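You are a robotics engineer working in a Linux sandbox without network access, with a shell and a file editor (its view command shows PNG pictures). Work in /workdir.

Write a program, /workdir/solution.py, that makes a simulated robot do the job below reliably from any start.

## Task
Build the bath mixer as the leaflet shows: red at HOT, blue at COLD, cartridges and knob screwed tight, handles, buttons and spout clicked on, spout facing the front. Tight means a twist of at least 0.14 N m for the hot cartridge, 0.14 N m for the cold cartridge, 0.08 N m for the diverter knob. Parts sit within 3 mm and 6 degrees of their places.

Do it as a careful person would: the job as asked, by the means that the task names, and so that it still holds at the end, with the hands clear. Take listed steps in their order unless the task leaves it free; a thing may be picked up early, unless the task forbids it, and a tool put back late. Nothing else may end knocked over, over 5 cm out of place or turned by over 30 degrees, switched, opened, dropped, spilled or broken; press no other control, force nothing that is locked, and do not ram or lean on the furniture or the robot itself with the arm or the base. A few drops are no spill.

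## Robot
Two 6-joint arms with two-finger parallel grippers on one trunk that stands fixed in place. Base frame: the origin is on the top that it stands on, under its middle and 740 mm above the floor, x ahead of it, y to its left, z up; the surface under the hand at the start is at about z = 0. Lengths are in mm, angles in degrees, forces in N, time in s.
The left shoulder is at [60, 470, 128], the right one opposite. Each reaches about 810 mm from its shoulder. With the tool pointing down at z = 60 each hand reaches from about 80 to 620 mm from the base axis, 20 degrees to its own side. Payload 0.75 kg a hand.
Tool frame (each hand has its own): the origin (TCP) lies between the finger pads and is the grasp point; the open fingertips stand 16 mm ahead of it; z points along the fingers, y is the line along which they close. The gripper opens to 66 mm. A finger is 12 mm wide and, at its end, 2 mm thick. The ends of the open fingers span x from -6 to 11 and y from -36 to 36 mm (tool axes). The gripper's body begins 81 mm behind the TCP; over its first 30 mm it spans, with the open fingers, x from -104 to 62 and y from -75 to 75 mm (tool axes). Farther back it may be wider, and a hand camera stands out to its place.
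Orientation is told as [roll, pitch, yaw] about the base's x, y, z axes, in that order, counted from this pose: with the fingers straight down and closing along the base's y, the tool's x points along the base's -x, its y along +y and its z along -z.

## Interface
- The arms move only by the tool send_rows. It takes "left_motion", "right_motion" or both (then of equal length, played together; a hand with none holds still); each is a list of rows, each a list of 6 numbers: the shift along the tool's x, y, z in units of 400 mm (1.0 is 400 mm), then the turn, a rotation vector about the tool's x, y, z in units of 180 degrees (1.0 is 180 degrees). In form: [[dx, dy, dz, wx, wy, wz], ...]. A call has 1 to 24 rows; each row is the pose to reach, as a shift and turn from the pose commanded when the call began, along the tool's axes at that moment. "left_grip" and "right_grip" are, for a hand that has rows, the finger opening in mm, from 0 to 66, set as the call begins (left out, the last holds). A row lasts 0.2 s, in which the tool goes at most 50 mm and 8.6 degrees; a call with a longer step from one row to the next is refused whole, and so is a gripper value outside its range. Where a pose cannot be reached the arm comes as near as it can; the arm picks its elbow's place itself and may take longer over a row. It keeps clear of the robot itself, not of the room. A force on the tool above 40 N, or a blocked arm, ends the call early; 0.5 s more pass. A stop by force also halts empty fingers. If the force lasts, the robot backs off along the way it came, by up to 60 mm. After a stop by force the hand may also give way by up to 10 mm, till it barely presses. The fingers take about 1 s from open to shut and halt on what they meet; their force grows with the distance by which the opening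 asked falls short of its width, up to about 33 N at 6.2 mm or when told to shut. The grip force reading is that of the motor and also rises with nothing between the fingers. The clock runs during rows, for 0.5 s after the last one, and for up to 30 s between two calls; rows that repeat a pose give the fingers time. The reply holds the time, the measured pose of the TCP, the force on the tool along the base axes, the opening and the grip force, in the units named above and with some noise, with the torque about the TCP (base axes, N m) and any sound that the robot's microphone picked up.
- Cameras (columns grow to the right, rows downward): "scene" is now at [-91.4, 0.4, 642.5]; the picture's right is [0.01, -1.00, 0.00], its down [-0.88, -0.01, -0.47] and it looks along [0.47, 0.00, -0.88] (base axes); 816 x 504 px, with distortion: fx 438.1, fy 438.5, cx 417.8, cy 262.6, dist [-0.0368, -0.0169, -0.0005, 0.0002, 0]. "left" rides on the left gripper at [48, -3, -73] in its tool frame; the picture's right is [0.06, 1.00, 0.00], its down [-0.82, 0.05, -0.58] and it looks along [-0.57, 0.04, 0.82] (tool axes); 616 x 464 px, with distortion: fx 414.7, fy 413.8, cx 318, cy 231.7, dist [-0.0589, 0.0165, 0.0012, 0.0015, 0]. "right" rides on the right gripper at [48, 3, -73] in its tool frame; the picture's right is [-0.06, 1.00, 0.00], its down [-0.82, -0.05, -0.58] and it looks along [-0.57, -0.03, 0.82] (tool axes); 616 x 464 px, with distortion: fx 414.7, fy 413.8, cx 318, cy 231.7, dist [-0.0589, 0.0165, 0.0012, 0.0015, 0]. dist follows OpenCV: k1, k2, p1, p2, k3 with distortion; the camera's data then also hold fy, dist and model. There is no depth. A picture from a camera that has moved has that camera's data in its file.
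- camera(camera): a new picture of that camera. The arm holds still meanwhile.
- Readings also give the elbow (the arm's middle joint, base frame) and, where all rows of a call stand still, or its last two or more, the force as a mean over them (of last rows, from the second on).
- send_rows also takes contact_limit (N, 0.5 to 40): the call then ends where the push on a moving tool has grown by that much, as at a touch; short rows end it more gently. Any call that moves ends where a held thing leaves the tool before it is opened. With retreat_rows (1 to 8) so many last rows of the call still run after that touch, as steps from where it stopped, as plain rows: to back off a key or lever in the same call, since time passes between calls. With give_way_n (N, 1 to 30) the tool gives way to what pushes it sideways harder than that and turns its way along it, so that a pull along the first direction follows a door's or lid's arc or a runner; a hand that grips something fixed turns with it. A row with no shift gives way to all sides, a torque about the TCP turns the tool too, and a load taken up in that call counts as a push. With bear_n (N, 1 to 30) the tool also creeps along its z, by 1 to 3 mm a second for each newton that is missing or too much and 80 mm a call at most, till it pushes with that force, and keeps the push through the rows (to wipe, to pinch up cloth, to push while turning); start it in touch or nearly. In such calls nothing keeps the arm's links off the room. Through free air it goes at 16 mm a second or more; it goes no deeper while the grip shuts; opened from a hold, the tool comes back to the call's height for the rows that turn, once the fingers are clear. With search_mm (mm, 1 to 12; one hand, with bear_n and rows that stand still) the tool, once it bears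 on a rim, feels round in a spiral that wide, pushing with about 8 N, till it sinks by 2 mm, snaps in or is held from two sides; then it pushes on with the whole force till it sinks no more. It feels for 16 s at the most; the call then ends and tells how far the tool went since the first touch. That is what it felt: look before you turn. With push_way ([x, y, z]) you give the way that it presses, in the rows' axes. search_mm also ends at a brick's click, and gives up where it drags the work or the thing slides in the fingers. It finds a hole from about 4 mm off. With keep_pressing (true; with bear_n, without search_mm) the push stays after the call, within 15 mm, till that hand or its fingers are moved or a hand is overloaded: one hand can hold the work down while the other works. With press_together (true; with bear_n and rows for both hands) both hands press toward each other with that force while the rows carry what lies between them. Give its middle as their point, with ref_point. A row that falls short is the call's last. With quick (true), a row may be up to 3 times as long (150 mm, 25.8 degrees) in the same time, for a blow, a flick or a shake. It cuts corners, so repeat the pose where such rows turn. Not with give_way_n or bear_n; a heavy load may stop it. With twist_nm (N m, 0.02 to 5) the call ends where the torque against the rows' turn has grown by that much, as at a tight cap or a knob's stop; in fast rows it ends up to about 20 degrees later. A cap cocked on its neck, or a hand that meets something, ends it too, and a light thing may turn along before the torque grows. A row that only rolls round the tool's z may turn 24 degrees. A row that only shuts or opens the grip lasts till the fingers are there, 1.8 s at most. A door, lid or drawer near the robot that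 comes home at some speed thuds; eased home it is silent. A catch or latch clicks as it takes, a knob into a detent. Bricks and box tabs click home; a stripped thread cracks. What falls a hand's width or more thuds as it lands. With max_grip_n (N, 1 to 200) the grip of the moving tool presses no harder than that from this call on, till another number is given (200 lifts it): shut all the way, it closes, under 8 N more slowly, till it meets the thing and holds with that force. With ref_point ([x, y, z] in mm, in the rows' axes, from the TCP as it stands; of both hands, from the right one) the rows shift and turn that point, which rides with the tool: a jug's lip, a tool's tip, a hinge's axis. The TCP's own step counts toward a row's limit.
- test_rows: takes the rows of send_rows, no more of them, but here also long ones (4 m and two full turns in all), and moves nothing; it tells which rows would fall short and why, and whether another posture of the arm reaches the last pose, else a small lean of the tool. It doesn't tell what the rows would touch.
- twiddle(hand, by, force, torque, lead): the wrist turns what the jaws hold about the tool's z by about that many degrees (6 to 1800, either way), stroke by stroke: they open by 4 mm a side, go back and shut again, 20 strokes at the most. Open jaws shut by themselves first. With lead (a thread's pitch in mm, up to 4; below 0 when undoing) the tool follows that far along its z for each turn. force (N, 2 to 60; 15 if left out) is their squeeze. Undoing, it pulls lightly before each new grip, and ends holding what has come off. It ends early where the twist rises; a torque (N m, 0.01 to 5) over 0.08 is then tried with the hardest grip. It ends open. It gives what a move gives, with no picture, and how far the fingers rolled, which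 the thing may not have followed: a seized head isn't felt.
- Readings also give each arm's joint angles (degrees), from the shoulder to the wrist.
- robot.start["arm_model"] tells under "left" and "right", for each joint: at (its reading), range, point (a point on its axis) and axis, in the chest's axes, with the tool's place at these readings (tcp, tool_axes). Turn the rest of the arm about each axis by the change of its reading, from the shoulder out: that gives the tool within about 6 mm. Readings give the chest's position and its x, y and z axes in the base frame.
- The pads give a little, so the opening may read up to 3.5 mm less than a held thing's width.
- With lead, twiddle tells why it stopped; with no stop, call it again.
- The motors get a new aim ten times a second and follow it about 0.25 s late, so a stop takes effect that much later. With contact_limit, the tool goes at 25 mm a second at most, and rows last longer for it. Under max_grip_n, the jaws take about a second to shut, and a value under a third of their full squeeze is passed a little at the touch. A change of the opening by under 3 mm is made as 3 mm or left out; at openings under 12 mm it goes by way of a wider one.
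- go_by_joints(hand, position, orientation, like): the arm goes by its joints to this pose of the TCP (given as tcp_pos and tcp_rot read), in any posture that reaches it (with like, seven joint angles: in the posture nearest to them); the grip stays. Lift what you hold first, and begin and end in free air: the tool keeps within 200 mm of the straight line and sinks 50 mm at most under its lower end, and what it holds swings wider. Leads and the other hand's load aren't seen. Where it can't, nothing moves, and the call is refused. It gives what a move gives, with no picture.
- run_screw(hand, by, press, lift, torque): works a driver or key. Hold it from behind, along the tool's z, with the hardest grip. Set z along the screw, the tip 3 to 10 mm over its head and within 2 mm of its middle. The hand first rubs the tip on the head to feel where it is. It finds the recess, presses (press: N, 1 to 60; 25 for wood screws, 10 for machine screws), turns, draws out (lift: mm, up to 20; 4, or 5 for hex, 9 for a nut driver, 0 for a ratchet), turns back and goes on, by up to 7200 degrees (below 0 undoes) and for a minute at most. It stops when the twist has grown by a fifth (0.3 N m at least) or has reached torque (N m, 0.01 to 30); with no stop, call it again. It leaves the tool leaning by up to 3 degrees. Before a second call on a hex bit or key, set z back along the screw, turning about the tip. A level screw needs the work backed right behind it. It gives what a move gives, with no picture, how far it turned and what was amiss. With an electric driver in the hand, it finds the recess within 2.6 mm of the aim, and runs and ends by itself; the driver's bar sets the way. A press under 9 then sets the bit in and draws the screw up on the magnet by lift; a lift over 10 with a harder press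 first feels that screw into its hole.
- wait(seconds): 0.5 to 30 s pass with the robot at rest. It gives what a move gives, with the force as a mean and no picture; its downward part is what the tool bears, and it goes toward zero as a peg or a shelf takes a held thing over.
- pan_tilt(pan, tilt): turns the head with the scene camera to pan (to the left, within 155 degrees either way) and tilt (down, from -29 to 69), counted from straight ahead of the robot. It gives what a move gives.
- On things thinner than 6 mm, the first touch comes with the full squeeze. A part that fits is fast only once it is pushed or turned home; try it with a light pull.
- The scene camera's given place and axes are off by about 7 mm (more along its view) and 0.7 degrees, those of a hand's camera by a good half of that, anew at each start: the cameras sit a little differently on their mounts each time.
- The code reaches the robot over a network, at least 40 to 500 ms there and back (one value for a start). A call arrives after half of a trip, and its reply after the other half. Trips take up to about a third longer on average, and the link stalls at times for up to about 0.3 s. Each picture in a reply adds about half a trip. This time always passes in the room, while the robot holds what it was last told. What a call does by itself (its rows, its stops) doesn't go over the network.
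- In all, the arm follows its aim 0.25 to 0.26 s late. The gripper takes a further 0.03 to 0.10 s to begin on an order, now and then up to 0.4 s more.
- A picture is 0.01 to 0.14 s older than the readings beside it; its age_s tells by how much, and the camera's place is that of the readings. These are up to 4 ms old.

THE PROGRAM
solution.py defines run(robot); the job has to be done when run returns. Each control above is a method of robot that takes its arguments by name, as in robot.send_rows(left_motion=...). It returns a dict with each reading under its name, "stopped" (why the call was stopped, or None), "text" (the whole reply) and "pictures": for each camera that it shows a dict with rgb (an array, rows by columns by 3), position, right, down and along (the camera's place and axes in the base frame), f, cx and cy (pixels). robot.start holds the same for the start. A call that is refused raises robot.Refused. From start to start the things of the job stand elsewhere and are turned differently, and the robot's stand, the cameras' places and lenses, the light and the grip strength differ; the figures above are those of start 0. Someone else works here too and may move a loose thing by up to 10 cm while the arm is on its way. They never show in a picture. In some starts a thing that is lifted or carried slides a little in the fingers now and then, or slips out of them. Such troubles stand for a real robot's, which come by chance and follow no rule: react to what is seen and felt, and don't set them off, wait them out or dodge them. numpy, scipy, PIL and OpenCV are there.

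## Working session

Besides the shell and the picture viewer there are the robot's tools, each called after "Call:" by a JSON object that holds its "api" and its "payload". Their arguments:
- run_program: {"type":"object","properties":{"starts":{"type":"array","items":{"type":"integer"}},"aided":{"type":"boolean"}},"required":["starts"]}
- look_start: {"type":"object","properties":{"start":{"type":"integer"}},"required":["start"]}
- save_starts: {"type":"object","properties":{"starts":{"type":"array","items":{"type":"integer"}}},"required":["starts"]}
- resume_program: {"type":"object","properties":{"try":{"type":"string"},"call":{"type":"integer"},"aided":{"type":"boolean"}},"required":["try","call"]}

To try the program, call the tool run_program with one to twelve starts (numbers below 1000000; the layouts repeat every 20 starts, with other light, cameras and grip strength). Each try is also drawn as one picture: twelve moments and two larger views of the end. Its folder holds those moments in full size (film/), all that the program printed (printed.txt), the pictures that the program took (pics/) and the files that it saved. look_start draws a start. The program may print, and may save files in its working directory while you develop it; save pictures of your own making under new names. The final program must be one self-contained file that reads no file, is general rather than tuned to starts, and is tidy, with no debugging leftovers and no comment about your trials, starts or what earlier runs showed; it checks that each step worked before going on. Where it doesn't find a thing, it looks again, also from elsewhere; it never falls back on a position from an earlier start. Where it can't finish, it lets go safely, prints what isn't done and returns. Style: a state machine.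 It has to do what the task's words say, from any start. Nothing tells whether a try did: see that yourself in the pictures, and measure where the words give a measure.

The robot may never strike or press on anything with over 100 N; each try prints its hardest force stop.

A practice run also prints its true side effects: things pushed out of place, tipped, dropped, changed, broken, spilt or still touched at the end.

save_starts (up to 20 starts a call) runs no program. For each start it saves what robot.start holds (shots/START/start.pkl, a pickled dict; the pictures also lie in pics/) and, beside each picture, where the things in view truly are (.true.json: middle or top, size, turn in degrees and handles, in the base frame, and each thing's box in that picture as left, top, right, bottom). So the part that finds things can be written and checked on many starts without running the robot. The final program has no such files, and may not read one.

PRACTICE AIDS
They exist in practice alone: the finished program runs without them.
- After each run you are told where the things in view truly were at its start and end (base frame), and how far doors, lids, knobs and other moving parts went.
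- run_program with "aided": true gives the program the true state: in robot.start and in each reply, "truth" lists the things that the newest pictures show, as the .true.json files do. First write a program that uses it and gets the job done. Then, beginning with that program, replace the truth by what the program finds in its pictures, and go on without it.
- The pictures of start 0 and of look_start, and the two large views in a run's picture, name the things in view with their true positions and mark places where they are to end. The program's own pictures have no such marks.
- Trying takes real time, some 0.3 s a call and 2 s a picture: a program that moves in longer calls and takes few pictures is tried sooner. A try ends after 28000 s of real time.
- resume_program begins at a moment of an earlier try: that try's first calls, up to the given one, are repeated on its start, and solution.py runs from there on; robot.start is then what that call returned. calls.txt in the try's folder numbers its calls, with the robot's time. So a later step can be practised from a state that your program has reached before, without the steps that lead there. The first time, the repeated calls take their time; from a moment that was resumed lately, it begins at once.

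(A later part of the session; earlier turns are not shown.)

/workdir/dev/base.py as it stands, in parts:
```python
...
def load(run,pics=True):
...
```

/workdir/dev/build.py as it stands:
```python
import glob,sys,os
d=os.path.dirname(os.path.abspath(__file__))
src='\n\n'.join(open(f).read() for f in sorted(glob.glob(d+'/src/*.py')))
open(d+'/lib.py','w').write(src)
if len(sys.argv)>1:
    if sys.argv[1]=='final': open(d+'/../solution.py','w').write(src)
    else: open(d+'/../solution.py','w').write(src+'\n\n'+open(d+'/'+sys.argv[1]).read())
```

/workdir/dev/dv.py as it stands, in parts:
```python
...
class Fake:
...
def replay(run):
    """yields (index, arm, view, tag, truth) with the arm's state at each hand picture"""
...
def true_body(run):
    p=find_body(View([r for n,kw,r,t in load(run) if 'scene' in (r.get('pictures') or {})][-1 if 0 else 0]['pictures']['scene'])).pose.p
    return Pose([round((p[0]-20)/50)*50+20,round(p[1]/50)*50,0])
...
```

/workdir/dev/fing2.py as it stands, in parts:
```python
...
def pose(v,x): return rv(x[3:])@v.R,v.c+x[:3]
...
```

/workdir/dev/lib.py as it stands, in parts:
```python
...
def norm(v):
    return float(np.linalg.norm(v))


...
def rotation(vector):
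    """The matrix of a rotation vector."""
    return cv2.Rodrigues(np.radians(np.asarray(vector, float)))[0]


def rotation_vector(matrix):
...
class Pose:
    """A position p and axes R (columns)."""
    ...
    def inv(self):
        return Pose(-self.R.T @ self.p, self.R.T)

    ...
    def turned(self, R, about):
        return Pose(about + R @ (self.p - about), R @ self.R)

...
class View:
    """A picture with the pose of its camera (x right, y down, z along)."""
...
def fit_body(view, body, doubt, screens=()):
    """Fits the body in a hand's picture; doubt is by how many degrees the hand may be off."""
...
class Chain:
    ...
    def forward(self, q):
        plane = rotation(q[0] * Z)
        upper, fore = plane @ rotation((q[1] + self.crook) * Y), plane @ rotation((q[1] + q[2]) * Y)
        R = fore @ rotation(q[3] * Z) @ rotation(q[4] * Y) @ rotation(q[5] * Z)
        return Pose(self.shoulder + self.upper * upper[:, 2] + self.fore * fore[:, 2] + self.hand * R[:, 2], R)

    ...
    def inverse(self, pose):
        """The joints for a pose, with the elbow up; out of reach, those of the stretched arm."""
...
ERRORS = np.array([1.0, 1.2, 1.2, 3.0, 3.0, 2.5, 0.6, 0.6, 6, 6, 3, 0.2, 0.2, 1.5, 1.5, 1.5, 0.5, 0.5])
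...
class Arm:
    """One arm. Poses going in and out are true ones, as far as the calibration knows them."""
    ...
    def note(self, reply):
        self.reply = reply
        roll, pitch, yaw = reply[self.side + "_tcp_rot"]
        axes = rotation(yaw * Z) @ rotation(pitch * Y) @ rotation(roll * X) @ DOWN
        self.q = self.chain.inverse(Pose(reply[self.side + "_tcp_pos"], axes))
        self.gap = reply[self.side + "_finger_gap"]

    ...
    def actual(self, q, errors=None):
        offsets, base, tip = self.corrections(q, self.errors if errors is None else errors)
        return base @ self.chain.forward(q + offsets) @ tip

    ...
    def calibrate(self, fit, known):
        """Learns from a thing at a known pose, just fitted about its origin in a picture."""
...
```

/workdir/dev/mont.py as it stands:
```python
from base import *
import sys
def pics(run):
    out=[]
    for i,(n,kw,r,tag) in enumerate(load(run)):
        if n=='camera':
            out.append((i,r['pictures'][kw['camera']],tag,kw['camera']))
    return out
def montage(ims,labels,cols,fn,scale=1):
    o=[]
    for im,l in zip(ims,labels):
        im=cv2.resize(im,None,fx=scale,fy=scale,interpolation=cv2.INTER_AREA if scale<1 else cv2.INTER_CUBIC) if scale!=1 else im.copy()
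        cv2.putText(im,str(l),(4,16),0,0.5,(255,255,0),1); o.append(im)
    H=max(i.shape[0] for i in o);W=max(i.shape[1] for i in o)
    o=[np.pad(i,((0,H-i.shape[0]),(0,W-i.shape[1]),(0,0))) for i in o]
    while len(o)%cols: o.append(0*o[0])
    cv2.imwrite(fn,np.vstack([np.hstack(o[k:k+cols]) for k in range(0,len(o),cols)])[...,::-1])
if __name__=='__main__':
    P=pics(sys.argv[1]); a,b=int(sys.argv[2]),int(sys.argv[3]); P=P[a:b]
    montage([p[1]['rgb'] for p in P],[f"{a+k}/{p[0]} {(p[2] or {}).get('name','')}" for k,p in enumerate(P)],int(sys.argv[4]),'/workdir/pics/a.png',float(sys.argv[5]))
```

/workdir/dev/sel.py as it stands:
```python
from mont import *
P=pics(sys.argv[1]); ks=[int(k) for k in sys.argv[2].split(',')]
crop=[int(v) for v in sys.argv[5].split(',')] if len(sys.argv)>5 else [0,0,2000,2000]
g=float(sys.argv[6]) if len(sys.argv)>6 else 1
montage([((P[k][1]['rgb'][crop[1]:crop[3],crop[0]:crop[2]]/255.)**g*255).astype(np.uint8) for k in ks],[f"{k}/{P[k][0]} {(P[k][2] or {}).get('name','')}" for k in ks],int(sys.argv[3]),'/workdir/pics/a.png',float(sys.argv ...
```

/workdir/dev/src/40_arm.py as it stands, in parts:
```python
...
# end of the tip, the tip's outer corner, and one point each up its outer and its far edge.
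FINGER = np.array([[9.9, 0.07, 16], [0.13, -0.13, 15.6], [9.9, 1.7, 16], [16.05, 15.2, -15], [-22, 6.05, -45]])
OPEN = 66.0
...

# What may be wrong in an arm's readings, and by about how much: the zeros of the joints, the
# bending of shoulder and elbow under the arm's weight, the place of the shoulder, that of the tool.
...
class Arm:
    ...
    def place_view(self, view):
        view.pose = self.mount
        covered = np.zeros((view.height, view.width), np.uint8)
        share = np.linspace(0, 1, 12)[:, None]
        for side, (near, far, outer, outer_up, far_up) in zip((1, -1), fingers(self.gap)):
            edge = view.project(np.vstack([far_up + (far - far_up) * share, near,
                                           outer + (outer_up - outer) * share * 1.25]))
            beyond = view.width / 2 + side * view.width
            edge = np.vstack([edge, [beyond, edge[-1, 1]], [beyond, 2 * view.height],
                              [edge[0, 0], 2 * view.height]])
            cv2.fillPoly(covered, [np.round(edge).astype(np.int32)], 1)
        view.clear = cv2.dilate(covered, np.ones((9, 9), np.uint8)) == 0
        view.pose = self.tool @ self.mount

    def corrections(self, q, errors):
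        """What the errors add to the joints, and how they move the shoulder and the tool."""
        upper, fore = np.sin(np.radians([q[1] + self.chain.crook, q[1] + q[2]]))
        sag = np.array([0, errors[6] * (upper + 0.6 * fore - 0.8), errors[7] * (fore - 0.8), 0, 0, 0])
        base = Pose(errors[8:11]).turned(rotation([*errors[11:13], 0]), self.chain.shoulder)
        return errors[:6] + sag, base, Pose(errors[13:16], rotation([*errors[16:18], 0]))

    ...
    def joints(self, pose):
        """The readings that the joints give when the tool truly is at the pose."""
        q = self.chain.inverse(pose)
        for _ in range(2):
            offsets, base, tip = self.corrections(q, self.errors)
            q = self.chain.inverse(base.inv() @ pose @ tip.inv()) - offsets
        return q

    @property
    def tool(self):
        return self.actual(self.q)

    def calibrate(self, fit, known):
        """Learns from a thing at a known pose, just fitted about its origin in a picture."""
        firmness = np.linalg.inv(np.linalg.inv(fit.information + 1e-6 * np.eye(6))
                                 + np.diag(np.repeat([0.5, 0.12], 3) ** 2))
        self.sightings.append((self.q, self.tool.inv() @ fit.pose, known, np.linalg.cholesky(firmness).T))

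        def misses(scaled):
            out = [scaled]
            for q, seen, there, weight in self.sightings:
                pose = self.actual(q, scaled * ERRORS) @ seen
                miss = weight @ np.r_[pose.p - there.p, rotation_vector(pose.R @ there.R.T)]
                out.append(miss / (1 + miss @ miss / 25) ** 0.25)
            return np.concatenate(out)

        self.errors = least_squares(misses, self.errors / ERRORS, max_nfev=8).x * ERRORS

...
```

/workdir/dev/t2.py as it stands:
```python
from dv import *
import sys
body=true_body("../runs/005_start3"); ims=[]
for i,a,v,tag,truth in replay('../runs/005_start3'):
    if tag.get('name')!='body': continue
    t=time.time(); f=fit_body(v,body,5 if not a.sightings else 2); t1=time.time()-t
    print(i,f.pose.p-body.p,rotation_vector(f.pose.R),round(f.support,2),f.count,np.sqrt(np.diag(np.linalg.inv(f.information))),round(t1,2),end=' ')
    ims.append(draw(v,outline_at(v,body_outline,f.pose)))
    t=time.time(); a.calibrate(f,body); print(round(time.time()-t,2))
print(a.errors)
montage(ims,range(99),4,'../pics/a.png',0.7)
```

Call:
{"api": "run_program", "payload": {"starts": [5,11,12]}}

```text
start 5: the program ran to its end; ended at 377 s after 240 calls; force stops 0; side effects: none; picture: runs/008_start5/film.png
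truly, at the start (base frame, mm): valve seat middle [216.0, 538.0, 6.0], turned -104.0 degrees; valve shroud middle [462.0, 153.0, 14.0], turned -114.0 degrees; valve seat middle [170.0, 149.0, 6.0], turned -88.0 degrees; valve shroud middle [107.0, 94.0, 14.0], turned -59.0 degrees; spout collar middle [313.0, -304.0, 6.0], turned 62.0 degrees; hot cartridge middle [371.0, 486.0, 35.0], turned -91.0 degrees; hot cross handle middle [288.0, 329.0, 14.0], turned -83.0 degrees; hot index button middle [368.0, 381.0, 20.0], turned -91.0 degrees; cold cartridge middle [369.0, 431.0, 35.0], turned -91.0 degrees; cold cross handle middle [76.0, 228.0, 14.0], turned -110.0 degrees; cold index button middle [367.0, 336.0, 20.0], turned -91.0 degrees; bath spout middle [448.0, -222.0, 13.0], turned 94.0 degrees; diverter knob middle [164.0, -221.0, 15.0], turned 95.0 degrees; cartridge block middle [369.0, 411.0, 9.0], turned -91.0 degrees; spout block middle [403.0, -172.0, 36.0], turned -69.0 degrees; bath mixer body middle [320.0, 50.0, 42.0], turned -90.0 degrees
truly, at the end (base frame, mm): valve seat middle [216.0, 538.0, 6.0], turned -104.0 degrees; valve shroud middle [462.0, 153.0, 14.0], turned -114.0 degrees; valve seat middle [170.0, 149.0, 6.0], turned -88.0 degrees; valve shroud middle [107.0, 94.0, 14.0], turned -59.0 degrees; spout collar middle [313.0, -304.0, 6.0], turned 62.0 degrees; hot cartridge middle [371.0, 486.0, 35.0], turned -91.0 degrees; hot cross handle middle [288.0, 329.0, 14.0], turned -83.0 degrees; hot index button middle [368.0, 381.0, 20.0], turned -91.0 degrees; cold cartridge middle [369.0, 431.0, 35.0], turned -91.0 degrees; cold cross handle middle [76.0, 228.0, 14.0], turned -110.0 degrees; cold index button middle [367.0, 336.0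, 20.0], turned -91.0 degrees; bath spout middle [448.0, -222.0, 13.0], turned 94.0 degrees; diverter knob middle [164.0, -221.0, 15.0], turned 95.0 degrees; cartridge block middle [369.0, 411.0, 9.0], turned -91.0 degrees
3 0.9/0.0 0.9/-0.1 1.0/-1.0 | [ 0.2 -0.6  0.4] 0.84 443
l 335 0.2/2.4 | [-0.2 -0.5  0.4] 0.83 521
l 365 0.8/1.5 1.0/-0.5 0.5/0.8 0.9/-1.0 0.7/-0.8 | [-0.2 -0.  -0. ] 0.81 521
l 297 2.1/-0.3 1.8/0.6 1.2/-0.0 0.4/-0.8 0.6/-0.2 | [ 0.1 -0.1 -0.2] 0.81 521
l 293 2.5/2.4 1.7/-0.7 0.1/0.3 | [ 0.4 -0.2  0. ] 0.82 444
l 280 0.5/0.2 0.7/-1.8 0.4/0.3 1.2/0.8 0.4/0.1 | [ 0.1 -0.2 -0. ] 0.79 526
l 269 0.9/0.3 0.7/-0.8 0.3/-0.6 | [ 0.3 -0.6 -0.2] 0.81 423
l 246 1.8/2.3 0.7/-0.8 1.5/0.3 0.8/-0.3 0.6/-0.7 | [ 0.2  0.1 -0. ] 0.83 488
l 279 0.7/1.3 0.5/-1.1 1.6/-0.8 0.6/0.6 0.8/0.4 | [ 0.4 -0.   0.1] 0.88 321
l 268 1.1/-1.3 0.7/0.5 0.4/0.6 0.5/-0.7 0.3/-0.1 | [-0.4 -0.1 -0.4] 0.87 361
l 192 0.9/0.3 0.5/-0.8 1.0/-0.0 0.4/0.5 0.5/-0.3 | [ 0.3  0.2 -0.3] 0.81 370
l 185 0.7/-0.1 1.1/-0.3 0.5/-0.6 0.8/-0.2 0.5/1.2 | [ 0.6 -0.3  0. ] 0.91 124
l 193 1.3/1.7 0.4/-1.2 | [-0.1 -0.   0.3] 0.86 221
l 248 0.9/1.0 0.3/-0.8 | [-0.2  0.1  0.2] 0.93 256
[-0.75  0.    0.39  2.65  0.2  -0.84  0.03 -0.18  1.56 -2.84  0.58  0.2  -0.2  -1.47  0.05  0.32  0.15 -0.02]
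r 500 2.8/-0.0 0.2/-2.3 | [  6.7 -12.6  -0.2] 0.85 504
r 505 3.7/-7.3 1.9/-1.6 0.8/-0.7 1.0/0.5 2.1/7.2 | [-4.3  1.3  0.5] 0.81 285
r 496 1.4/-5.3 0.7/-1.5 0.5/1.0 1.5/1.1 1.0/1.2 | [0.8 1.4 1. ] 0.84 352
r 474 1.6/8.0 0.7/1.3 0.8/-1.2 0.2/0.3 | [-2.1  0.8 -0.7] 0.81 547
r 431 1.8/-2.1 0.2/-3.6 | [-0.  -0.5 -0.4] 0.84 528
r 423 0.7/1.3 0.9/1.6 1.2/1.5 0.9/-0.2 0.6/-0.9 | [-0.4 -0.3  0.5] 0.8 511
r 410 1.3/2.9 0.2/-0.3 | [0.6 0.8 2.5] 0.82 515
r 417 0.2/-6.2 | [-0.3 -0.3  0.1] 0.84 555
r 402 0.4/3.2 | [ 0.1 -0.5  0.7] 0.84 516
r 394 0.7/4.0 0.3/-1.0 | [ 0.3  0.2 -0.8] 0.86 443
r 374 0.8/0.5 0.2/-0.7 | [-0.1 -0.3 -0.6] 0.88 439
r 364 2.1/-0.3 0.4/-2.2 1.2/-0.4 0.7/0.9 0.6/0.1 | [ 0.2 -0.1 -0.3] 0.85 465
r 325 0.4/0.2 1.3/-0.7 0.6/0.6 0.7/-0.1 0.4/-0.3 | [ 0.3 -0.4  0.3] 0.84 417
r 329 0.3/3.2 | [0.5 0.  0.4] 0.9 214
r 294 0.8/-0.3 0.4/-1.7 | [ 0.1  0.1 -0.2] 0.83 207
r 332 0.7/1.9 1.6/0.3 1.2/-1.1 0.7/0.1 1.2/-0.4 | [ 1.5 -0.5 -0.6] 0.9 249
r 328 1.4/-0.7 0.5/1.3 0.8/1.4 0.7/0.4 0.2/-1.1 | [0.1 0.4 0.1] 0.81 544
r 294 1.1/-0.9 0.7/-1.4 1.1/-0.2 0.7/0.2 1.3/0.6 | [0.7 0.1 0.3] 0.79 519
r 319 1.3/2.7 0.5/-0.4 1.1/-0.6 1.3/-0.4 0.4/-0.6 | [ 0.5  0.1 -0.3] 0.88 313
r 275 2.6/1.7 0.3/-0.7 | [-0.1 -0.8  0.6] 0.85 170
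r 325 0.7/1.4 0.9/-1.7 0.9/-1.3 0.7/-0.9 0.5/0.5 | [-0.3 -0.  -0.2] 0.89 236
r 306 0.3/-1.8 | [0.1 0.5 0.3] 0.82 449
[-0.18  0.16  0.17  0.83 -1.71 -1.63  0.06  0.29 -5.14 -0.64  0.01 -0.14 -0.32 -1.58  0.08 -0.06  0.03 -0.26]

start 11: the program ran to its end; ended at 332 s after 258 calls; force stops 0; side effects: none; picture: runs/008_start11/film.png
truly, at the start (base frame, mm): valve seat middle [381.0, 367.0, 6.0], turned -34.0 degrees; valve shroud middle [275.0, 249.0, 14.0], turned -118.0 degrees; valve seat middle [190.0, -87.0, 6.0], turned 152.0 degrees; valve shroud middle [515.0, -68.0, 14.0], turned -165.0 degrees; spout collar middle [196.0, -142.0, 6.0], turned 118.0 degrees; hot cartridge middle [420.0, 265.0, 35.0], turned -60.0 degrees; hot cross handle middle [197.0, 240.0, 14.0], turned 96.0 degrees; hot index button middle [472.0, 174.0, 20.0], turned -60.0 degrees; cold cartridge middle [447.0, 217.0, 35.0], turned -60.0 degrees; cold cross handle middle [315.0, 134.0, 14.0], turned -94.0 degrees; cold index button middle [495.0, 135.0, 20.0], turned -60.0 degrees; bath spout middle [480.0, -428.0, 62.0], turned -90.0 degrees; diverter knob middle [364.0, -429.0, 15.0], turned -71.0 degrees; bath mixer body middle [370.0, -150.0, 42.0], turned -90.0 degrees; cartridge block middle [457.0, 200.0, 9.0], turned -60.0 degrees; spout block middle [482.0, -428.0, 36.0], turned -90.0 degrees
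truly, at the end (base frame, mm): valve seat middle [381.0, 367.0, 6.0], turned -34.0 degrees; valve shroud middle [275.0, 249.0, 14.0], turned -118.0 degrees; valve seat middle [190.0, -87.0, 6.0], turned 152.0 degrees; valve shroud middle [515.0, -68.0, 14.0], turned -165.0 degrees; spout collar middle [196.0, -142.0, 6.0], turned 118.0 degrees; hot cartridge middle [420.0, 265.0, 35.0], turned -60.0 degrees; hot cross handle middle [197.0, 240.0, 14.0], turned 96.0 degrees; hot index button middle [472.0, 174.0, 20.0], turned -60.0 degrees; cold cartridge middle [447.0, 217.0, 35.0], turned -60.0 degrees; cold cross handle middle [315.0, 134.0, 14.0], turned -94.0 degrees; cold index button middle [495.0, 135.0, 20.0], turned -60.0 degrees; bath spout middle [480.0, -428.0, 62.0], turned -90.0 degrees; diverter knob middle [364.0, -429.0, 15.0], turned -71.0 degrees; spout block middle [482.0, -428.0, 36.0], turned -90.0 degrees
5 1.8/0.4 1.0/-0.4 1.3/-0.6 0.2/-1.9 | [-0.6  0.1 -0.2] 0.79 524
l 433 0.7/-1.7 0.6/0.9 1.3/1.0 1.3/0.5 1.0/0.0 | [-0.1  0.7 -0.1] 0.79 528
l 432 1.1/5.8 1.7/-4.4 0.9/-3.0 1.4/-3.0 0.5/0.3 | [-0.4  0.4  0.8] 0.8 193
l 414 0.5/6.8 0.4/1.4 | [-0.2  0.2  1.4] 0.82 219
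l 464 1.1/1.1 0.8/-1.8 2.1/-0.8 1.5/-1.5 1.1/-1.8 | [ 0.1 -0.3  0.2] 0.89 233
l 405 0.5/5.2 0.3/1.8 | [-0.4  0.5  0.3] 0.75 528
l 440 0.6/0.6 1.2/-1.5 0.7/-1.0 0.7/-0.4 0.9/-0.6 | [ 0.3 -0.9  0.3] 0.83 453
l 440 0.5/4.1 0.5/-1.1 1.0/-1.7 0.6/-1.6 0.8/-0.6 | [0.7 0.1 0.6] 0.84 340
l 412 0.2/3.2 | [0.  0.3 0.4] 0.9 243
l 398 1.3/1.2 1.2/-1.7 0.6/2.1 1.2/1.0 0.3/-1.7 | [-0.4 -0.   0.4] 0.85 212
l 412 0.4/0.4 | [0.4 0.3 0.4] 0.82 235
l 375 0.7/-4.4 0.5/-1.7 0.7/-0.5 0.6/0.3 0.5/0.6 | [-0.2 -0.   1.4] 0.81 295
[ 0.19 -0.31 -0.04 -0.92 -0.8   0.48 -0.08 -0.06 -2.91  1.7  -0.53 -0.21  0.36 -1.93 -0.02  0.42  0.25 -0.05]
r 499 4.9/8.6 1.6/-1.7 0.8/-2.2 1.1/-2.7 0.8/-1.5 | [ 9.5 -5.   1.9] 0.85 516
r 362 3.2/1.4 0.8/2.3 0.9/0.5 0.9/-0.4 0.6/-0.9 | [-1.1 -2.1 -0.3] 0.86 550
r 479 1.2/4.5 0.9/-3.3 1.4/-2.7 1.6/0.7 0.5/-1.8 | [-0.4 -0.2 -0.6] 0.85 508
r 399 1.3/5.7 0.3/-1.2 | [ 0.2 -0.4 -0.2] 0.87 373
r 318 1.5/0.5 0.7/-1.5 0.9/0.3 1.5/0.6 1.0/-0.1 | [ 0.2 -0.   0.1] 0.84 515
r 312 1.0/0.4 1.0/-2.3 0.5/-0.8 1.7/1.8 1.5/1.6 | [0.1 0.3 0. ] 0.86 433
r 303 0.7/1.5 0.3/0.8 | [-0.1 -0.1  0.2] 0.83 505
r 307 1.6/-2.2 0.6/-0.8 0.3/-0.5 | [ 0.  -0.   0.3] 0.83 525
r 311 0.2/1.2 | [-0.4 -0.5 -0.1] 0.85 456
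r 326 1.7/3.2 0.7/-1.9 1.4/-1.4 0.8/-0.6 0.5/0.8 | [ 0.4 -0.1  0.1] 0.85 519
r 323 1.8/1.4 0.5/-0.6 1.3/-0.9 0.7/0.0 1.3/-0.1 | [-0.4  0.4  0. ] 0.81 374
r 327 0.7/1.1 0.4/-0.2 1.2/-0.2 1.2/-0.5 0.7/-0.5 | [0.2 0.2 0.1] 0.85 555
r 297 0.8/0.6 0.8/-0.1 0.4/0.2 0.7/-1.4 1.4/-1.2 | [0.3 0.3 0.2] 0.86 547
r 265 2.4/4.1 0.7/-0.6 0.3/-0.7 | [-0.2  0.  -0.2] 0.83 517
r 288 1.2/0.6 1.3/-0.9 0.6/-0.8 0.6/0.0 1.5/-0.2 | [-1.4 -0.2  0.1] 0.85 538
r 242 1.3/3.0 0.6/-0.9 0.9/0.3 1.1/0.3 0.5/-0.2 | [ 0.3 -0.  -0.1] 0.83 380
r 331 0.7/-0.8 1.0/-2.3 1.1/-1.4 0.8/0.0 1.2/1.6 | [0.6 0.5 0.4] 0.86 405
r 240 1.1/2.6 0.7/-0.2 0.4/-0.4 1.0/0.4 1.1/-0.1 | [-0.1 -0.1 -0.2] 0.83 415
r 319 1.1/-0.5 1.2/-1.6 0.9/-0.3 0.7/0.0 2.3/0.4 | [ 0.2 -0.2 -0.2] 0.87 334
r 206 1.6/2.1 0.2/-1.7 | [ 0.1  0.  -0.2] 0.85 462
r 284 1.0/0.2 0.3/-0.9 | [-0.  -0.1  0. ] 0.9 262
r 322 2.1/2.3 0.8/-2.8 1.9/-0.3 1.1/0.0 0.5/-0.0 | [0.4 0.1 0.9] 0.92 138
[-0.41 -0.23  0.07  1.01 -1.04  4.33  0.08 -0.24 -4.23 -0.37 -0.17  0.1   0.19 -1.44 -0.12  0.35  0.01  0.12]

start 12: the program ran to its end; ended at 320 s after 233 calls; force stops 0; side effects: none; picture: runs/008_start12/film.png
truly, at the start (base frame, mm): valve seat middle [129.0, 184.0, 6.0], turned -86.0 degrees; valve shroud middle [272.0, 388.0, 14.0], turned 173.0 degrees; valve seat middle [499.0, 115.0, 6.0], turned -178.0 degrees; valve shroud middle [456.0, 171.0, 14.0], turned 164.0 degrees; spout collar middle [142.0, -194.0, 6.0], turned -121.0 degrees; hot cartridge middle [364.0, 318.0, 35.0], turned -100.0 degrees; hot cross handle middle [174.0, 336.0, 14.0], turned -54.0 degrees; hot index button middle [345.0, 214.0, 20.0], turned -100.0 degrees; cold cartridge middle [354.0, 264.0, 35.0], turned -100.0 degrees; cold cross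 handle middle [199.0, 138.0, 14.0], turned -99.0 degrees; cold index button middle [337.0, 170.0, 20.0], turned -100.0 degrees; bath spout middle [412.0, -338.0, 62.0], turned -126.0 degrees; diverter knob middle [132.0, -337.0, 15.0], turned 4.0 degrees; bath mixer body middle [370.0, -50.0, 42.0], turned -90.0 degrees; cartridge block middle [351.0, 244.0, 9.0], turned -100.0 degrees; spout block middle [414.0, -339.0, 36.0], turned -126.0 degrees
truly, at the end (base frame, mm): valve seat middle [129.0, 184.0, 6.0], turned -86.0 degrees; valve shroud middle [272.0, 388.0, 14.0], turned 173.0 degrees; valve seat middle [499.0, 115.0, 6.0], turned -178.0 degrees; valve shroud middle [456.0, 171.0, 14.0], turned 164.0 degrees; spout collar middle [142.0, -194.0, 6.0], turned -121.0 degrees; hot cartridge middle [364.0, 318.0, 35.0], turned -100.0 degrees; hot cross handle middle [174.0, 336.0, 14.0], turned -54.0 degrees; hot index button middle [345.0, 214.0, 20.0], turned -100.0 degrees; cold cartridge middle [354.0, 264.0, 35.0], turned -100.0 degrees; cold cross handle middle [199.0, 138.0, 14.0], turned -99.0 degrees; cold index button middle [337.0, 170.0, 20.0], turned -100.0 degrees; bath spout middle [412.0, -338.0, 62.0], turned -126.0 degrees; diverter knob middle [132.0, -337.0, 15.0], turned 4.0 degrees
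 440 1.4/1.5 0.8/-2.8 1.2/-1.8 1.1/1.6 1.1/-0.2 | [ 0.1 -0.1 -0.3] 0.82 540
l 440 2.1/4.0 1.0/-0.3 0.2/-1.6 | [-0.2  0.5  0. ] 0.84 537
l 412 0.7/-3.5 0.5/0.5 0.5/0.5 0.7/0.4 0.9/1.0 | [-0.4 -0.1 -0.4] 0.84 500
l 397 0.8/1.7 0.8/-0.1 1.1/-1.6 1.1/-1.2 1.6/-1.1 | [-0.2 -0.2 -0.2] 0.81 516
l 391 0.8/5.0 1.0/-0.6 0.2/-1.2 | [-0.2  0.1 -0.1] 0.87 455
l 369 0.2/1.7 | [-0.1  0.3  0.6] 0.82 420
l 416 0.4/0.2 1.0/-2.1 0.9/-2.0 0.7/-0.4 0.1/0.4 | [ 0.2 -0.2  0.1] 0.85 439
l 364 0.6/-0.6 1.0/1.1 0.9/0.8 0.6/-0.1 1.5/0.1 | [ 0.5 -0.   0.5] 0.83 459
l 345 0.6/1.8 0.6/-0.8 0.7/-1.0 1.0/-0.1 0.7/-0.7 | [-0.3 -0.2 -0.1] 0.81 339
l 403 1.2/3.8 0.9/-0.2 1.4/-1.0 1.1/-0.1 1.4/-0.8 | [ 0.2 -0.1 -0.1] 0.84 361
l 312 1.1/1.7 1.4/-1.0 0.9/0.2 1.4/0.8 1.3/0.6 | [-0.4  0.4  0.6] 0.87 275
l 336 1.0/1.3 0.1/-1.2 | [ 0.3  0.2 -0.4] 0.89 438
l 297 0.7/1.5 0.1/-1.4 | [-0.8 -0.  -0.3] 0.79 349
[ 0.68  0.04 -0.06 -2.24  1.    3.47  0.05 -0.05  2.97  1.11 -0.88  0.02 -0.12 -1.18 -0.13 -0.4   0.1  -0.07]
r 456 8.6/16.0 1.2/-3.9 1.2/-2.0 1.4/-3.7 0.7/-0.3 | [-2.5 20.1  5.6] 0.83 438
r 434 1.3/3.1 0.5/2.1 1.0/0.8 1.1/0.4 1.1/-0.1 | [0.  0.2 0.7] 0.9 452
r 515 2.3/-4.2 0.8/-3.9 0.5/0.1 0.4/0.8 0.5/0.8 | [0.5 2.7 0.1] 0.87 386
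r 462 0.3/2.4 | [-0.1  0.4  0.7] 0.83 368
r 407 1.2/3.9 0.9/-0.5 0.7/-0.4 1.8/0.0 1.4/0.8 | [-0.2 -0.  -0.3] 0.87 401
r 395 0.5/-2.5 0.9/0.9 1.2/1.1 0.5/0.2 1.3/0.6 | [ 1.5 -0.7  0.3] 0.9 523
r 479 0.8/5.4 1.1/-5.0 0.6/-3.1 0.2/-3.3 | [0.5 0.1 0.2] 0.83 382
r 394 1.2/1.1 0.6/2.1 0.6/-0.2 0.8/0.9 0.4/-0.7 | [-1.2  0.2 -0.5] 0.86 554
r 455 2.2/1.0 2.2/-1.4 1.7/-0.7 0.4/0.3 0.5/0.5 | [-0.   0.4  0.3] 0.88 437
r 337 1.6/2.3 0.5/-0.6 0.8/0.3 0.3/-0.7 | [-0.1  0.7 -0.1] 0.88 513
r 358 0.9/0.5 0.2/-1.5 | [ 0.1  0.3 -0.2] 0.86 550
r 313 1.0/2.3 1.4/-0.6 0.4/-1.8 1.1/-0.6 0.9/2.0 | [0.4 0.5 0.5] 0.88 396
r 361 1.0/0.4 0.3/-0.6 | [-0.4 -0.1 -0.2] 0.88 469
r 315 1.0/0.9 1.2/-0.9 0.7/0.1 0.8/0.0 1.3/0.0 | [-0.   0.1 -0.3] 0.87 445
r 332 0.9/0.6 1.6/-1.1 0.4/-0.5 1.0/0.6 0.2/0.8 | [ 0.1 -0.1 -0.5] 0.87 421
r 277 1.7/1.5 0.7/-0.9 0.8/-1.2 0.2/0.0 | [ 0.6  0.  -0.8] 0.84 351
r 276 0.7/1.1 0.4/-0.6 0.3/-0.5 | [ 0.2 -0.1 -0.5] 0.83 447
r 352 0.1/-0.4 | [0.  0.3 0. ] 0.89 406
r 293 1.1/1.8 0.5/-1.1 0.3/-0.4 | [0.4 0.3 0.2] 0.83 399
r 259 1.2/-0.7 0.1/-0.0 | [ 0.1 -0.  -0.4] 0.86 524
r 256 1.8/2.0 0.5/-0.7 0.2/0.6 | [0.8 0.5 0.5] 0.84 522
r 217 0.2/0.3 | [-0.   0.2  0.1] 0.83 194
[ 0.49  0.26  0.11 -1.5   3.37 -0.41 -0.03  0.08 11.37  1.37  0.1  -0.21 -0.16 -1.61  0.03 -0.49 -0.22  0.01]
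```

```bash
cd /workdir/dev; cat > t4.py <<'E'
from dv import *
import matplotlib
E
cat > t4.py <<'E'
from dv import *
rows=[]
for run in ('008_start5','008_start11','008_start12'):
    L=load('../runs/'+run,False); st=load('../runs/'+run)[0][2]; arms={h:Arm(Fake(st),h) for h in('left','right')}
    cmd={h:a.chain.forward(a.q) for h,a in arms.items()}
    for i,(n,kw,r,tag) in enumerate(L):
        if n!='send_rows': continue
        h='left' if 'left_motion' in kw else 'right'; a=arms[h]; m=np.array(kw[h+'_motion'])
        c0=a.chain.inverse(cmd[h]); q0=a.q.copy()
        cmd[h]=cmd[h]@Pose(m[-1,:3]*400,rotation(m[-1,3:]*180)); a.note(r); c1=a.chain.inverse(cmd[h])
        rows.append((run,h,i,len(m),c1-c0,a.q-q0,c1-a.q,a.q.copy(),r['time_s']))
pickle.dump(rows,open('rows.pkl','wb'))
for r in rows[30:62]: print(r[2],r[3],'dc',r[4].clip(-9,9),'dq',r[5].clip(-9,9),'slack',r[6])
E
python3 t4.py
```

```text
37 1 dc [-0.37  0.16 -0.02  0.05 -0.39 -0.49] dq [-0.01  0.37 -0.11 -0.04 -0.05 -0.09] slack [-0.23 -0.09 -0.18 -0.14 -0.34 -0.31]
38 1 dc [-0.22 -1.05  0.81  0.1  -0.04 -0.24] dq [-0.48  0.04 -0.06  0.42  0.07 -0.5 ] slack [ 0.02 -1.18  0.69 -0.46 -0.45 -0.05]
39 1 dc [ 0.4  -0.25  0.15 -0.62 -0.11  0.42] dq [ 0.26 -0.08  0.49 -0.55 -0.32  0.31] slack [ 0.17 -1.35  0.35 -0.54 -0.24  0.06]
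41 24 dc [-9.    9.   -9.    7.    0.63 -9.  ] dq [-9.    9.   -9.    6.67  0.92 -9.  ] slack [-0.03 -0.5   0.38 -0.21 -0.53 -0.18]
42 10 dc [-5.97  3.39 -1.41  2.64 -5.65 -9.  ] dq [-6.02  4.93 -1.42  2.91 -5.66 -9.  ] slack [ 0.02 -2.04  0.4  -0.49 -0.52 -0.13]
43 1 dc [-0.01 -0.69  0.05 -0.55 -0.29 -0.03] dq [ 0.   -0.64  0.33 -0.41 -0.38 -0.18] slack [ 0.01 -2.08  0.13 -0.63 -0.43  0.02]
44 1 dc [-0.01 -0.05 -0.99  0.46  0.39  0.15] dq [ 0.01  0.02 -0.77  0.14  0.32  0.02] slack [-0.01 -2.16 -0.09 -0.31 -0.36  0.16]
45 1 dc [-0.02 -0.07  1.22  0.02 -0.53  0.13] dq [-0.01 -0.47  1.15  0.18 -0.91  0.12] slack [-0.01 -1.76 -0.02 -0.48  0.01  0.16]
46 1 dc [-0.01  1.24 -1.37 -0.46  0.97  0.01] dq [-0.1   0.02 -0.93 -0.04  0.99 -0.12] slack [ 0.07 -0.54 -0.45 -0.9  -0.01  0.29]
48 24 dc [ 9.   -9.    9.   -1.81 -3.66  9.  ] dq [ 9.   -9.    9.   -2.16 -3.13  9.  ] slack [ 0.36 -1.53  0.68 -0.55 -0.54  0.54]
49 2 dc [ 0.63 -0.25  3.29 -0.06 -1.9   5.77] dq [ 0.68 -1.14  3.72 -0.16 -2.32  5.81] slack [ 0.3  -0.64  0.25 -0.45 -0.12  0.51]
50 1 dc [ 0.09 -0.93 -0.02  0.75  0.49  0.06] dq [ 0.06 -0.2   0.13  0.48  0.6   0.12] slack [ 0.34 -1.37  0.1  -0.18 -0.23  0.44]
51 1 dc [ 0.03  0.94 -0.87 -0.03 -0.71 -0.06] dq [-0.01 -0.04 -0.16  0.17 -0.73 -0.08] slack [ 0.38 -0.39 -0.6  -0.38 -0.22  0.46]
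52 1 dc [ 0.04  0.15  0.01 -0.5   0.62  0.01] dq [ 0.05  0.02 -0.23 -0.2   0.33  0.2 ] slack [ 0.37 -0.26 -0.37 -0.69  0.07  0.28]
53 1 dc [-0.01  0.13  0.96 -0.01 -0.01 -0.18] dq [-0.05  0.05  0.38 -0.01  0.09 -0.34] slack [ 0.41 -0.18  0.21 -0.68 -0.03  0.43]
54 1 dc [ 0.04  0.08 -0.87  0.   -0.4   0.16] dq [ 0.09 -0.09 -0.28 -0.18 -0.12  0.21] slack [ 0.35 -0.01 -0.37 -0.5  -0.31  0.38]
56 10 dc [-9.    2.36  1.53 -2.78  2.34 -9.  ] dq [-9.    2.39  0.73 -2.74  2.49 -9.  ] slack [ 0.01 -0.04  0.43 -0.54 -0.46  0.06]
57 1 dc [-0.2  -0.87  0.08 -0.04 -0.15 -0.16] dq [-0.03 -0.01  0.3  -0.03 -0.43 -0.12] slack [-0.16 -0.9   0.22 -0.55 -0.18  0.03]
58 1 dc [-0.17 -0.02 -0.93 -0.01  0.58 -0.03] dq [-0.13 -0.   -0.24  0.05  0.52 -0.13] slack [-0.21 -0.92 -0.47 -0.61 -0.13  0.13]
59 1 dc [-0.05 -0.02  0.75 -0.06 -0.54  0.1 ] dq [-0.05  0.03 -0.02 -0.07 -0.43  0.15] slack [-0.21 -0.98  0.3  -0.59 -0.24  0.07]
60 1 dc [ 0.   -0.05  0.05  0.01  0.49 -0.06] dq [-0.16  0.01  0.17  0.04  0.1  -0.16] slack [-0.05 -1.04  0.18 -0.62  0.16  0.17]
61 1 dc [ 0.3  -0.07 -0.84 -0.03  0.09  0.1 ] dq [ 0.01 -0.04 -0.22  0.03  0.39  0.01] slack [ 0.24 -1.07 -0.45 -0.68 -0.15  0.27]
63 6 dc [ 4.9  -9.    9.    1.12 -9.    9.  ] dq [ 4.89 -9.    9.    0.79 -9.    9.  ] slack [ 0.25  0.16  0.31 -0.35 -0.38  0.04]
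65 16 dc [ 9.    5.73 -8.46 -4.04  3.56  9.  ] dq [ 9.    5.47 -8.43 -4.14  3.57  9.  ] slack [ 0.14  0.42  0.27 -0.26 -0.39  0.02]
66 1 dc [-0.25  0.26 -0.76  0.7  -0.01 -0.19] dq [-0.04  0.34 -0.02  0.45 -0.24 -0.12] slack [-0.07  0.34 -0.47 -0.01 -0.16 -0.05]
67 1 dc [-0.07 -0.91 -0.02 -0.35  0.53 -0.06] dq [-0.18  0.   -0.26  0.07  0.66 -0.32] slack [ 0.04 -0.57 -0.22 -0.42 -0.3   0.2 ]
68 1 dc [ 0.25 -0.08  0.97 -0.12 -0.73  0.25] dq [-0.08  0.01  0.34  0.02 -0.72 -0.15] slack [ 0.37 -0.66  0.4  -0.56 -0.31  0.61]
69 1 dc [ 0.18 -0.09 -0.81 -0.14  0.58  0.41] dq [ 0.26 -0.04 -0.   -0.25  0.38  0.41] slack [ 0.3  -0.71 -0.41 -0.45 -0.11  0.61]
70 1 dc [-0.21 -0.05 -0.09  0.41 -0.4  -0.  ] dq [ 0.02  0.03 -0.05 -0.04 -0.23  0.43] slack [ 0.07 -0.79 -0.45  0.01 -0.27  0.18]
72 15 dc [-9.  -9.   9.   2.6  4.7 -9. ] dq [-9.   -9.    9.    2.9   4.67 -9.  ] slack [-0.06  0.28 -0.   -0.29 -0.24 -0.22]
73 1 dc [-0.13  0.23 -1.   -0.6   0.03 -0.24] dq [-0.29  0.34 -0.49 -0.06 -0.17 -0.88] slack [ 0.1   0.17 -0.51 -0.83 -0.03  0.42]
74 1 dc [ 0.3  -0.95  0.94 -0.24  0.51  0.8 ] dq [ 0.04 -0.04  0.15 -0.4   0.41  0.79] slack [ 0.36 -0.75  0.28 -0.66  0.07  0.43]
```

```bash
cd /workdir/dev; cat > t5.py <<'E'
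from dv import *
import lib
S=[]
for run in ('008_start5','008_start11','008_start12'):
    body=true_body('../runs/'+run); A={}
    for i,a,v,tag,tr in replay('../runs/'+run):
        f=fit_body(v,body,5 if len(a.sightings)<3 else 2); A[a.side]=a
        n=len(a.sightings)
        if n<4 or n%5==0: a.calibrate(f,body)
        else:
            e=a.errors.copy(); ls=lib.least_squares; lib.least_squares=lambda *x,**k:type('o',(),dict(x=e/ERRORS)); a.calibrate(f,body); lib.least_squares=ls
    for h,a in A.items(): a.robot=None; a.reply=None; S.append(a)
pickle.dump(S,open('cal.pkl','wb'))
E
python3 t5.py; cat > t6.py <<'E'
from dv import *
S=pickle.load(open('cal.pkl','rb'))
def solve(a,E,idx=None):
    s=[a.sightings[k] for k in (idx or range(len(a.sightings)))]
    def m(x):
        out=[x]
        for q,seen,there,w in s:
            p=a.actual(q,x*E)@seen; r=w@np.r_[p.p-there.p,rotation_vector(p.R@there.R.T)]; out.append(r/(1+r@r/25)**.25)
        return np.concatenate(out)
    o=least_squares(m,np.zeros(len(E))); return o.x*E,2*o.cost-o.x@o.x,np.sqrt(np.diag(np.linalg.inv(o.jac.T@o.jac)))*E
for name,z in (('all',[]),('noflex',[6,7]),('nobase tilt',[11,12]),('nobase',[8,9,10]),('notiprot',[16,17])):
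    E=ERRORS*2; E[z]=1e-4; print(name)
    for a in S:
        x,c,sd=solve(a,E); print(x if name=='all' else '',round(c),end='\n' if name=='all' else '')
    print(sd if name=='all' else '')
E
python3 t6.py
```

```text
all
[-0.75 -0.03  0.46  2.64  0.19 -0.84  0.02 -0.48  1.57 -2.82  0.94  0.25 -0.2  -1.48  0.08  0.59  0.17 -0.03] 13
[-0.2   0.26  0.11  0.88 -1.79 -1.66  0.02  0.76 -5.26 -0.93  0.5  -0.12 -0.44 -1.71  0.02  0.12 -0.02 -0.23] 62
[ 0.17 -0.21 -0.06 -0.89 -0.85  0.46 -0.09 -0.03 -3.13  2.19 -0.08 -0.3   0.43 -2.22 -0.1   0.62  0.18 -0.01] 31
[-0.41 -0.25  0.12  1.01 -1.03  4.33  0.08 -0.61 -4.27 -0.43 -0.03  0.09  0.22 -1.47 -0.1   0.5   0.01  0.12] 18
[ 0.68  0.13 -0.07 -2.24  1.01  3.47  0.05 -0.13  2.98  1.3  -1.58 -0.06 -0.19 -1.28 -0.17 -0.88  0.12 -0.03] 21
[ 0.51  0.18  0.06 -1.47  3.4  -0.39 -0.03  0.28 11.64  1.23 -0.02 -0.31 -0.16 -1.6   0.09 -0.57 -0.25 -0.  ] 29
[0.1  0.25 0.22 0.06 0.19 0.1  0.1  0.81 0.78 1.01 1.9  0.21 0.15 0.33 0.41 1.12 0.06 0.08]
noflex
 14 63 31 19 22 29
nobase tilt
 30 76 50 29 24 40
nobase
 46 84 41 55 28 218
notiprot
 24 65 32 21 24 45
```

```bash
cd /workdir/dev; python3 - <<'E'
s=open('src/40_arm.py').read()
s=s.replace('''FINGER = np.array([[9.9, 0.07, 16], [0.13, -0.13, 15.6], [9.9, 1.7, 16], [16.05, 15.2, -15], [-22, 6.05, -45]])''',
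'''FINGER = np.array([[8.3, 0.07, 16], [-1.47, -0.13, 15.6], [8.3, 1.7, 16], [14.45, 15.2, -15], [-23.6, 6.05, -45]])''')
a=s.index('# What may be wrong'); b=s.index('PLAY =')
s=s[:a]+'''# What may be wrong in an arm's readings, and by about how much: the zeros of the joints, the place
# and lean of the shoulder, the place and lean of the camera on the hand.
ERRORS = np.array([0.9, 0.3, 0.3, 2.5, 2.5, 3.0, 8, 8, 1.5, 0.3, 0.3, 0.4, 0.2, 0.7, 0.25, 0.25])
'''+s[b:]
a=s.index('    def corrections'); b=s.index('    @property\n    def tool')
s=s[:a]+'''    def base(self, errors):
        return Pose(errors[6:9]).turned(rotation([*errors[9:11], 0]), self.chain.shoulder)

    def actual(self, q, errors=None):
        errors = self.errors if errors is None else errors
        return self.base(errors) @ self.chain.forward(q + errors[:6])

    def camera(self, errors):
        """The camera's pose on the tool."""
        return Pose(errors[11:14], rotation([*errors[14:16], 0])) @ self.mount

    def joints(self, pose):
        """The readings that the joints give when the tool truly is at the pose."""
        return self.chain.inverse(self.base(self.errors).inv() @ pose) - self.errors[:6]

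'''+s[b:]
s=s.replace("view.pose = self.tool @ self.mount","view.pose = self.tool @ self.camera(self.errors)")
s=s.replace('''        self.sightings.append((self.q, self.tool.inv() @ fit.pose, known, np.linalg.cholesky(firmness).T))
''','''        in_camera = (self.tool @ self.camera(self.errors)).inv() @ fit.pose
        self.sightings.append((self.q, in_camera, known, np.linalg.cholesky(firmness).T))
''').replace("pose = self.actual(q, scaled * ERRORS) @ seen","pose = self.actual(q, scaled * ERRORS) @ self.camera(scaled * ERRORS) @ seen")
open('src/40_arm.py','w').write(s)
E
python3 build.py; python3 t2.py; python3 sel.py ../runs/005_start3 38,39,40 3 1
```

```text
105 [  0.62 -15.76  -4.49] [-2.44  0.83  1.02] 0.8 379 [0.13 0.19 0.23 0.1  0.1  0.05] 0.26 0.02
107 [ 0.19 -0.71  0.11] [-0.02  0.02 -0.15] 0.81 355 [0.09 0.11 0.1  0.06 0.07 0.03] 0.11 0.02
109 [ 0.37 -0.69 -0.1 ] [-0.13 -0.05 -0.08] 0.83 357 [0.08 0.08 0.06 0.04 0.06 0.03] 0.1 0.03
111 [ 0.03  0.01 -0.21] [ 0.05  0.06 -0.06] 0.79 173 [0.19 0.12 0.22 0.1  0.09 0.11] 0.1 0.03
113 [0.04 0.08 0.24] [ 0.08  0.04 -0.02] 0.84 453 [0.06 0.08 0.07 0.04 0.05 0.03] 0.11 0.05
115 [ 0.42 -0.76 -0.27] [ 0.11  0.17 -0.05] 0.73 422 [0.15 0.18 0.07 0.04 0.08 0.07] 0.1 0.05
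117 [0.18 0.1  0.12] [ 0.1  -0.08  0.18] 0.76 248 [0.26 0.1  0.16 0.09 0.11 0.1 ] 0.09 0.06
121 [-3.22 -5.78 -6.5 ] [-1.04  0.54 -0.08] 0.85 310 [0.14 0.2  0.34 0.13 0.1  0.07] 0.1 0.1
123 [0.57 0.98 0.77] [-0.03 -0.07  0.01] 0.83 285 [0.1  0.15 0.15 0.07 0.06 0.05] 0.09 0.09
125 [0.29 0.14 0.57] [-0.08 -0.04 -0.01] 0.81 270 [0.09 0.12 0.11 0.06 0.06 0.05] 0.1 0.08
127 [0.25 0.58 0.33] [-0.02 -0.06  0.05] 0.79 182 [0.11 0.08 0.08 0.07 0.08 0.06] 0.09 0.09
129 [0.   0.33 0.27] [ 0.01 -0.02  0.01] 0.87 317 [0.08 0.11 0.11 0.05 0.06 0.04] 0.1 0.1
131 [-0.02 -1.03  0.43] [-0.03 -0.   -0.2 ] 0.67 367 [0.17 0.14 0.06 0.04 0.11 0.06] 0.1 0.11
133 [ 0.3  -0.26  0.34] [-0.04 -0.03  0.07] 0.76 233 [0.15 0.07 0.07 0.05 0.12 0.07] 0.09 0.11
[ 0.02 -0.14 -0.14  0.16 -2.22  1.04 -9.39  0.13 -0.04  0.16  0.37  0.03 -0.04  0.45 -0.15 -0.07]
```

View /workdir/pics/a.png

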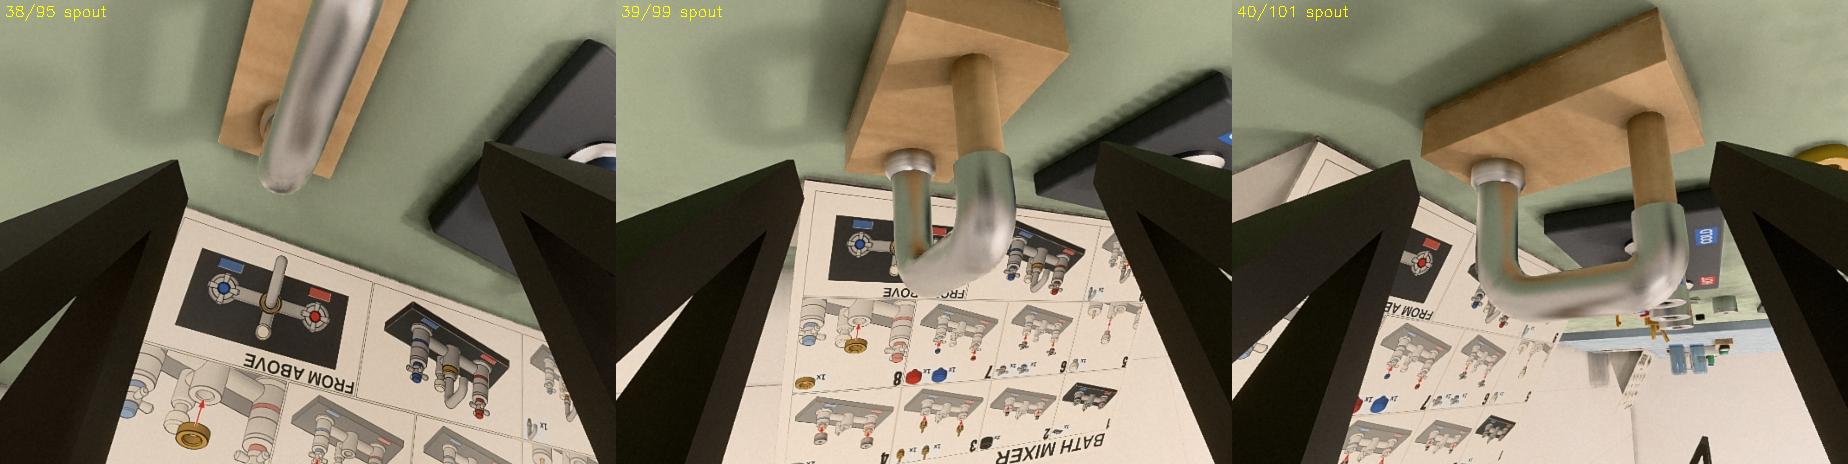

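```bash
cd /workdir/dev; cat > t7.py <<'E'
from dv import *
for run in ('005_start3','008_start12'):
    L=load('../runs/'+run); st=L[0][2]; arms={h:Arm(Fake(st),h) for h in('left','right')}
    nom={h:a.chain.forward(a.q).inv()@View(st['pictures'][h]).pose for h,a in arms.items()}
    print({h:(n.p,n.R.round(4).tolist()) for h,n in nom.items()}); out=[]
    for i,(n,kw,r,tag) in enumerate(L):
        if 'left_tcp_pos' in r:
            for a in arms.values(): a.note(r)
        if n=='camera' and kw['camera']!='scene':
            a=arms[kw['camera']]; p=r['pictures'][a.side]; d=a.chain.forward(a.q).inv()@View(p).pose@nom[a.side].inv()
            out.append(f"{i}:{norm(d.p):.1f}/{norm(rotation_vector(d.R)):.2f}")
    print(' '.join(out)); print({k:v for k,v in p.items() if k!='rgb'})
E
python3 t7.py
```

```text
{'left': (array([ 48.57,  -2.84, -72.71]), [[0.0591, -0.8173, -0.5732], [0.9982, 0.0482, 0.0343], [-0.0005, -0.5742, 0.8187]]), 'right': (array([ 48.64,   2.52, -73.35]), [[-0.0589, -0.8167, -0.574], [0.9983, -0.0481, -0.034], [0.0001, -0.575, 0.8181]])}
3:0.3/0.08 5:0.2/0.10 7:0.2/0.07 9:0.1/0.10 11:0.2/0.06 13:0.4/0.06 15:0.5/0.05 19:0.2/0.07 21:0.1/0.09 23:0.3/0.10 25:0.2/0.20 29:0.2/0.04 31:0.2/0.07 33:0.2/0.07 35:0.0/0.11 39:0.2/0.05 41:0.2/0.03 43:0.1/0.11 45:0.2/0.06 49:0.4/0.06 51:0.3/0.11 53:0.4/0.08 55:0.2/0.09 57:0.2/0.12 59:0.4/0.09 61:0.3/0.08 63:0.4/0.11 65:0.1/0.06 67:0.2/0.04 69:0.4/0.11 71:0.3/0.07 77:0.4/0.13 79:0.5/0.12 81:0.4/0.10 83:0.5/0.11 87:0.7/0.09 89:0.5/0.05 91:0.3/0.07 95:0.6/0.10 99:0.6/0.07 101:0.5/0.10 105:0.6/0.07 107:0.7/0.06 109:0.3/0.14 111:0.4/0.09 113:0.6/0.06 115:0.3/0.07 117:0.6/0.06 121:1.0/0.20 123:0.6/0.08 125:0.3/0.12 127:0.5/0.11 129:0.5/0.08 131:0.7/0.09 133:0.3/0.08
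{'position': array([160.4, -34.6, 123.4]), 'right': array([-0.15,  0.99,  0.02]), 'down': array([0.35, 0.03, 0.94]), 'along': array([ 0.93,  0.14, -0.35]), 'f': 414.7, 'cx': 318.0, 'cy': 231.7, 'fy': 413.8, 'dist': array([-0.06,  0.02,  0.  ,  0.  ,  0.  ]), 'model': 'radial', 'age_s': 0.026}
{'left': (array([ 48.48,  -3.03, -72.64]), [[0.0618, -0.8176, -0.5725], [0.9981, 0.0514, 0.0343], [0.0014, -0.5735, 0.8192]]), 'right': (array([ 48.43,   2.42, -73.03]), [[-0.0585, -0.8171, -0.5735], [0.9983, -0.0467, -0.0353], [0.002, -0.5746, 0.8184]])}
13:0.1/0.15 16:0.3/0.17 23:0.4/0.14 25:0.6/0.07 30:0.2/0.10 33:0.4/0.11 35:0.3/0.14 39:0.5/0.38 46:0.2/0.13 53:0.4/0.15 57:0.2/0.24 64:0.4/0.20 71:0.3/0.16 75:0.3/0.21 77:0.4/0.22 83:0.4/0.17 90:0.3/0.14 97:0.4/0.17 104:0.5/0.13 111:0.2/0.12 114:0.4/0.18 117:0.4/0.20 127:0.4/0.18 134:0.2/0.14 141:0.4/0.04 143:1.2/0.04 150:0.2/0.17 157:1.0/0.50 162:0.7/0.08 169:0.2/0.17 176:0.5/0.05 181:0.5/0.18 184:0.2/0.24 191:0.6/0.27 194:0.5/0.20 201:0.5/0.06 207:0.3/0.10 212:0.3/0.18 216:0.4/0.16 218:0.5/0.23 222:0.3/0.11 225:0.2/0.13 229:0.4/0.20 231:0.5/0.09
{'position': array([ 109.5, -301.2,  235.6]), 'right': array([-0.67,  0.73,  0.15]), 'down': array([0.67, 0.49, 0.56]), 'along': array([ 0.33,  0.47, -0.82]), 'f': 414.7, 'cx': 318.0, 'cy': 231.7, 'fy': 413.8, 'dist': array([-0.06,  0.02,  0.  ,  0.  ,  0.  ]), 'model': 'radial', 'age_s': 0.091}
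```

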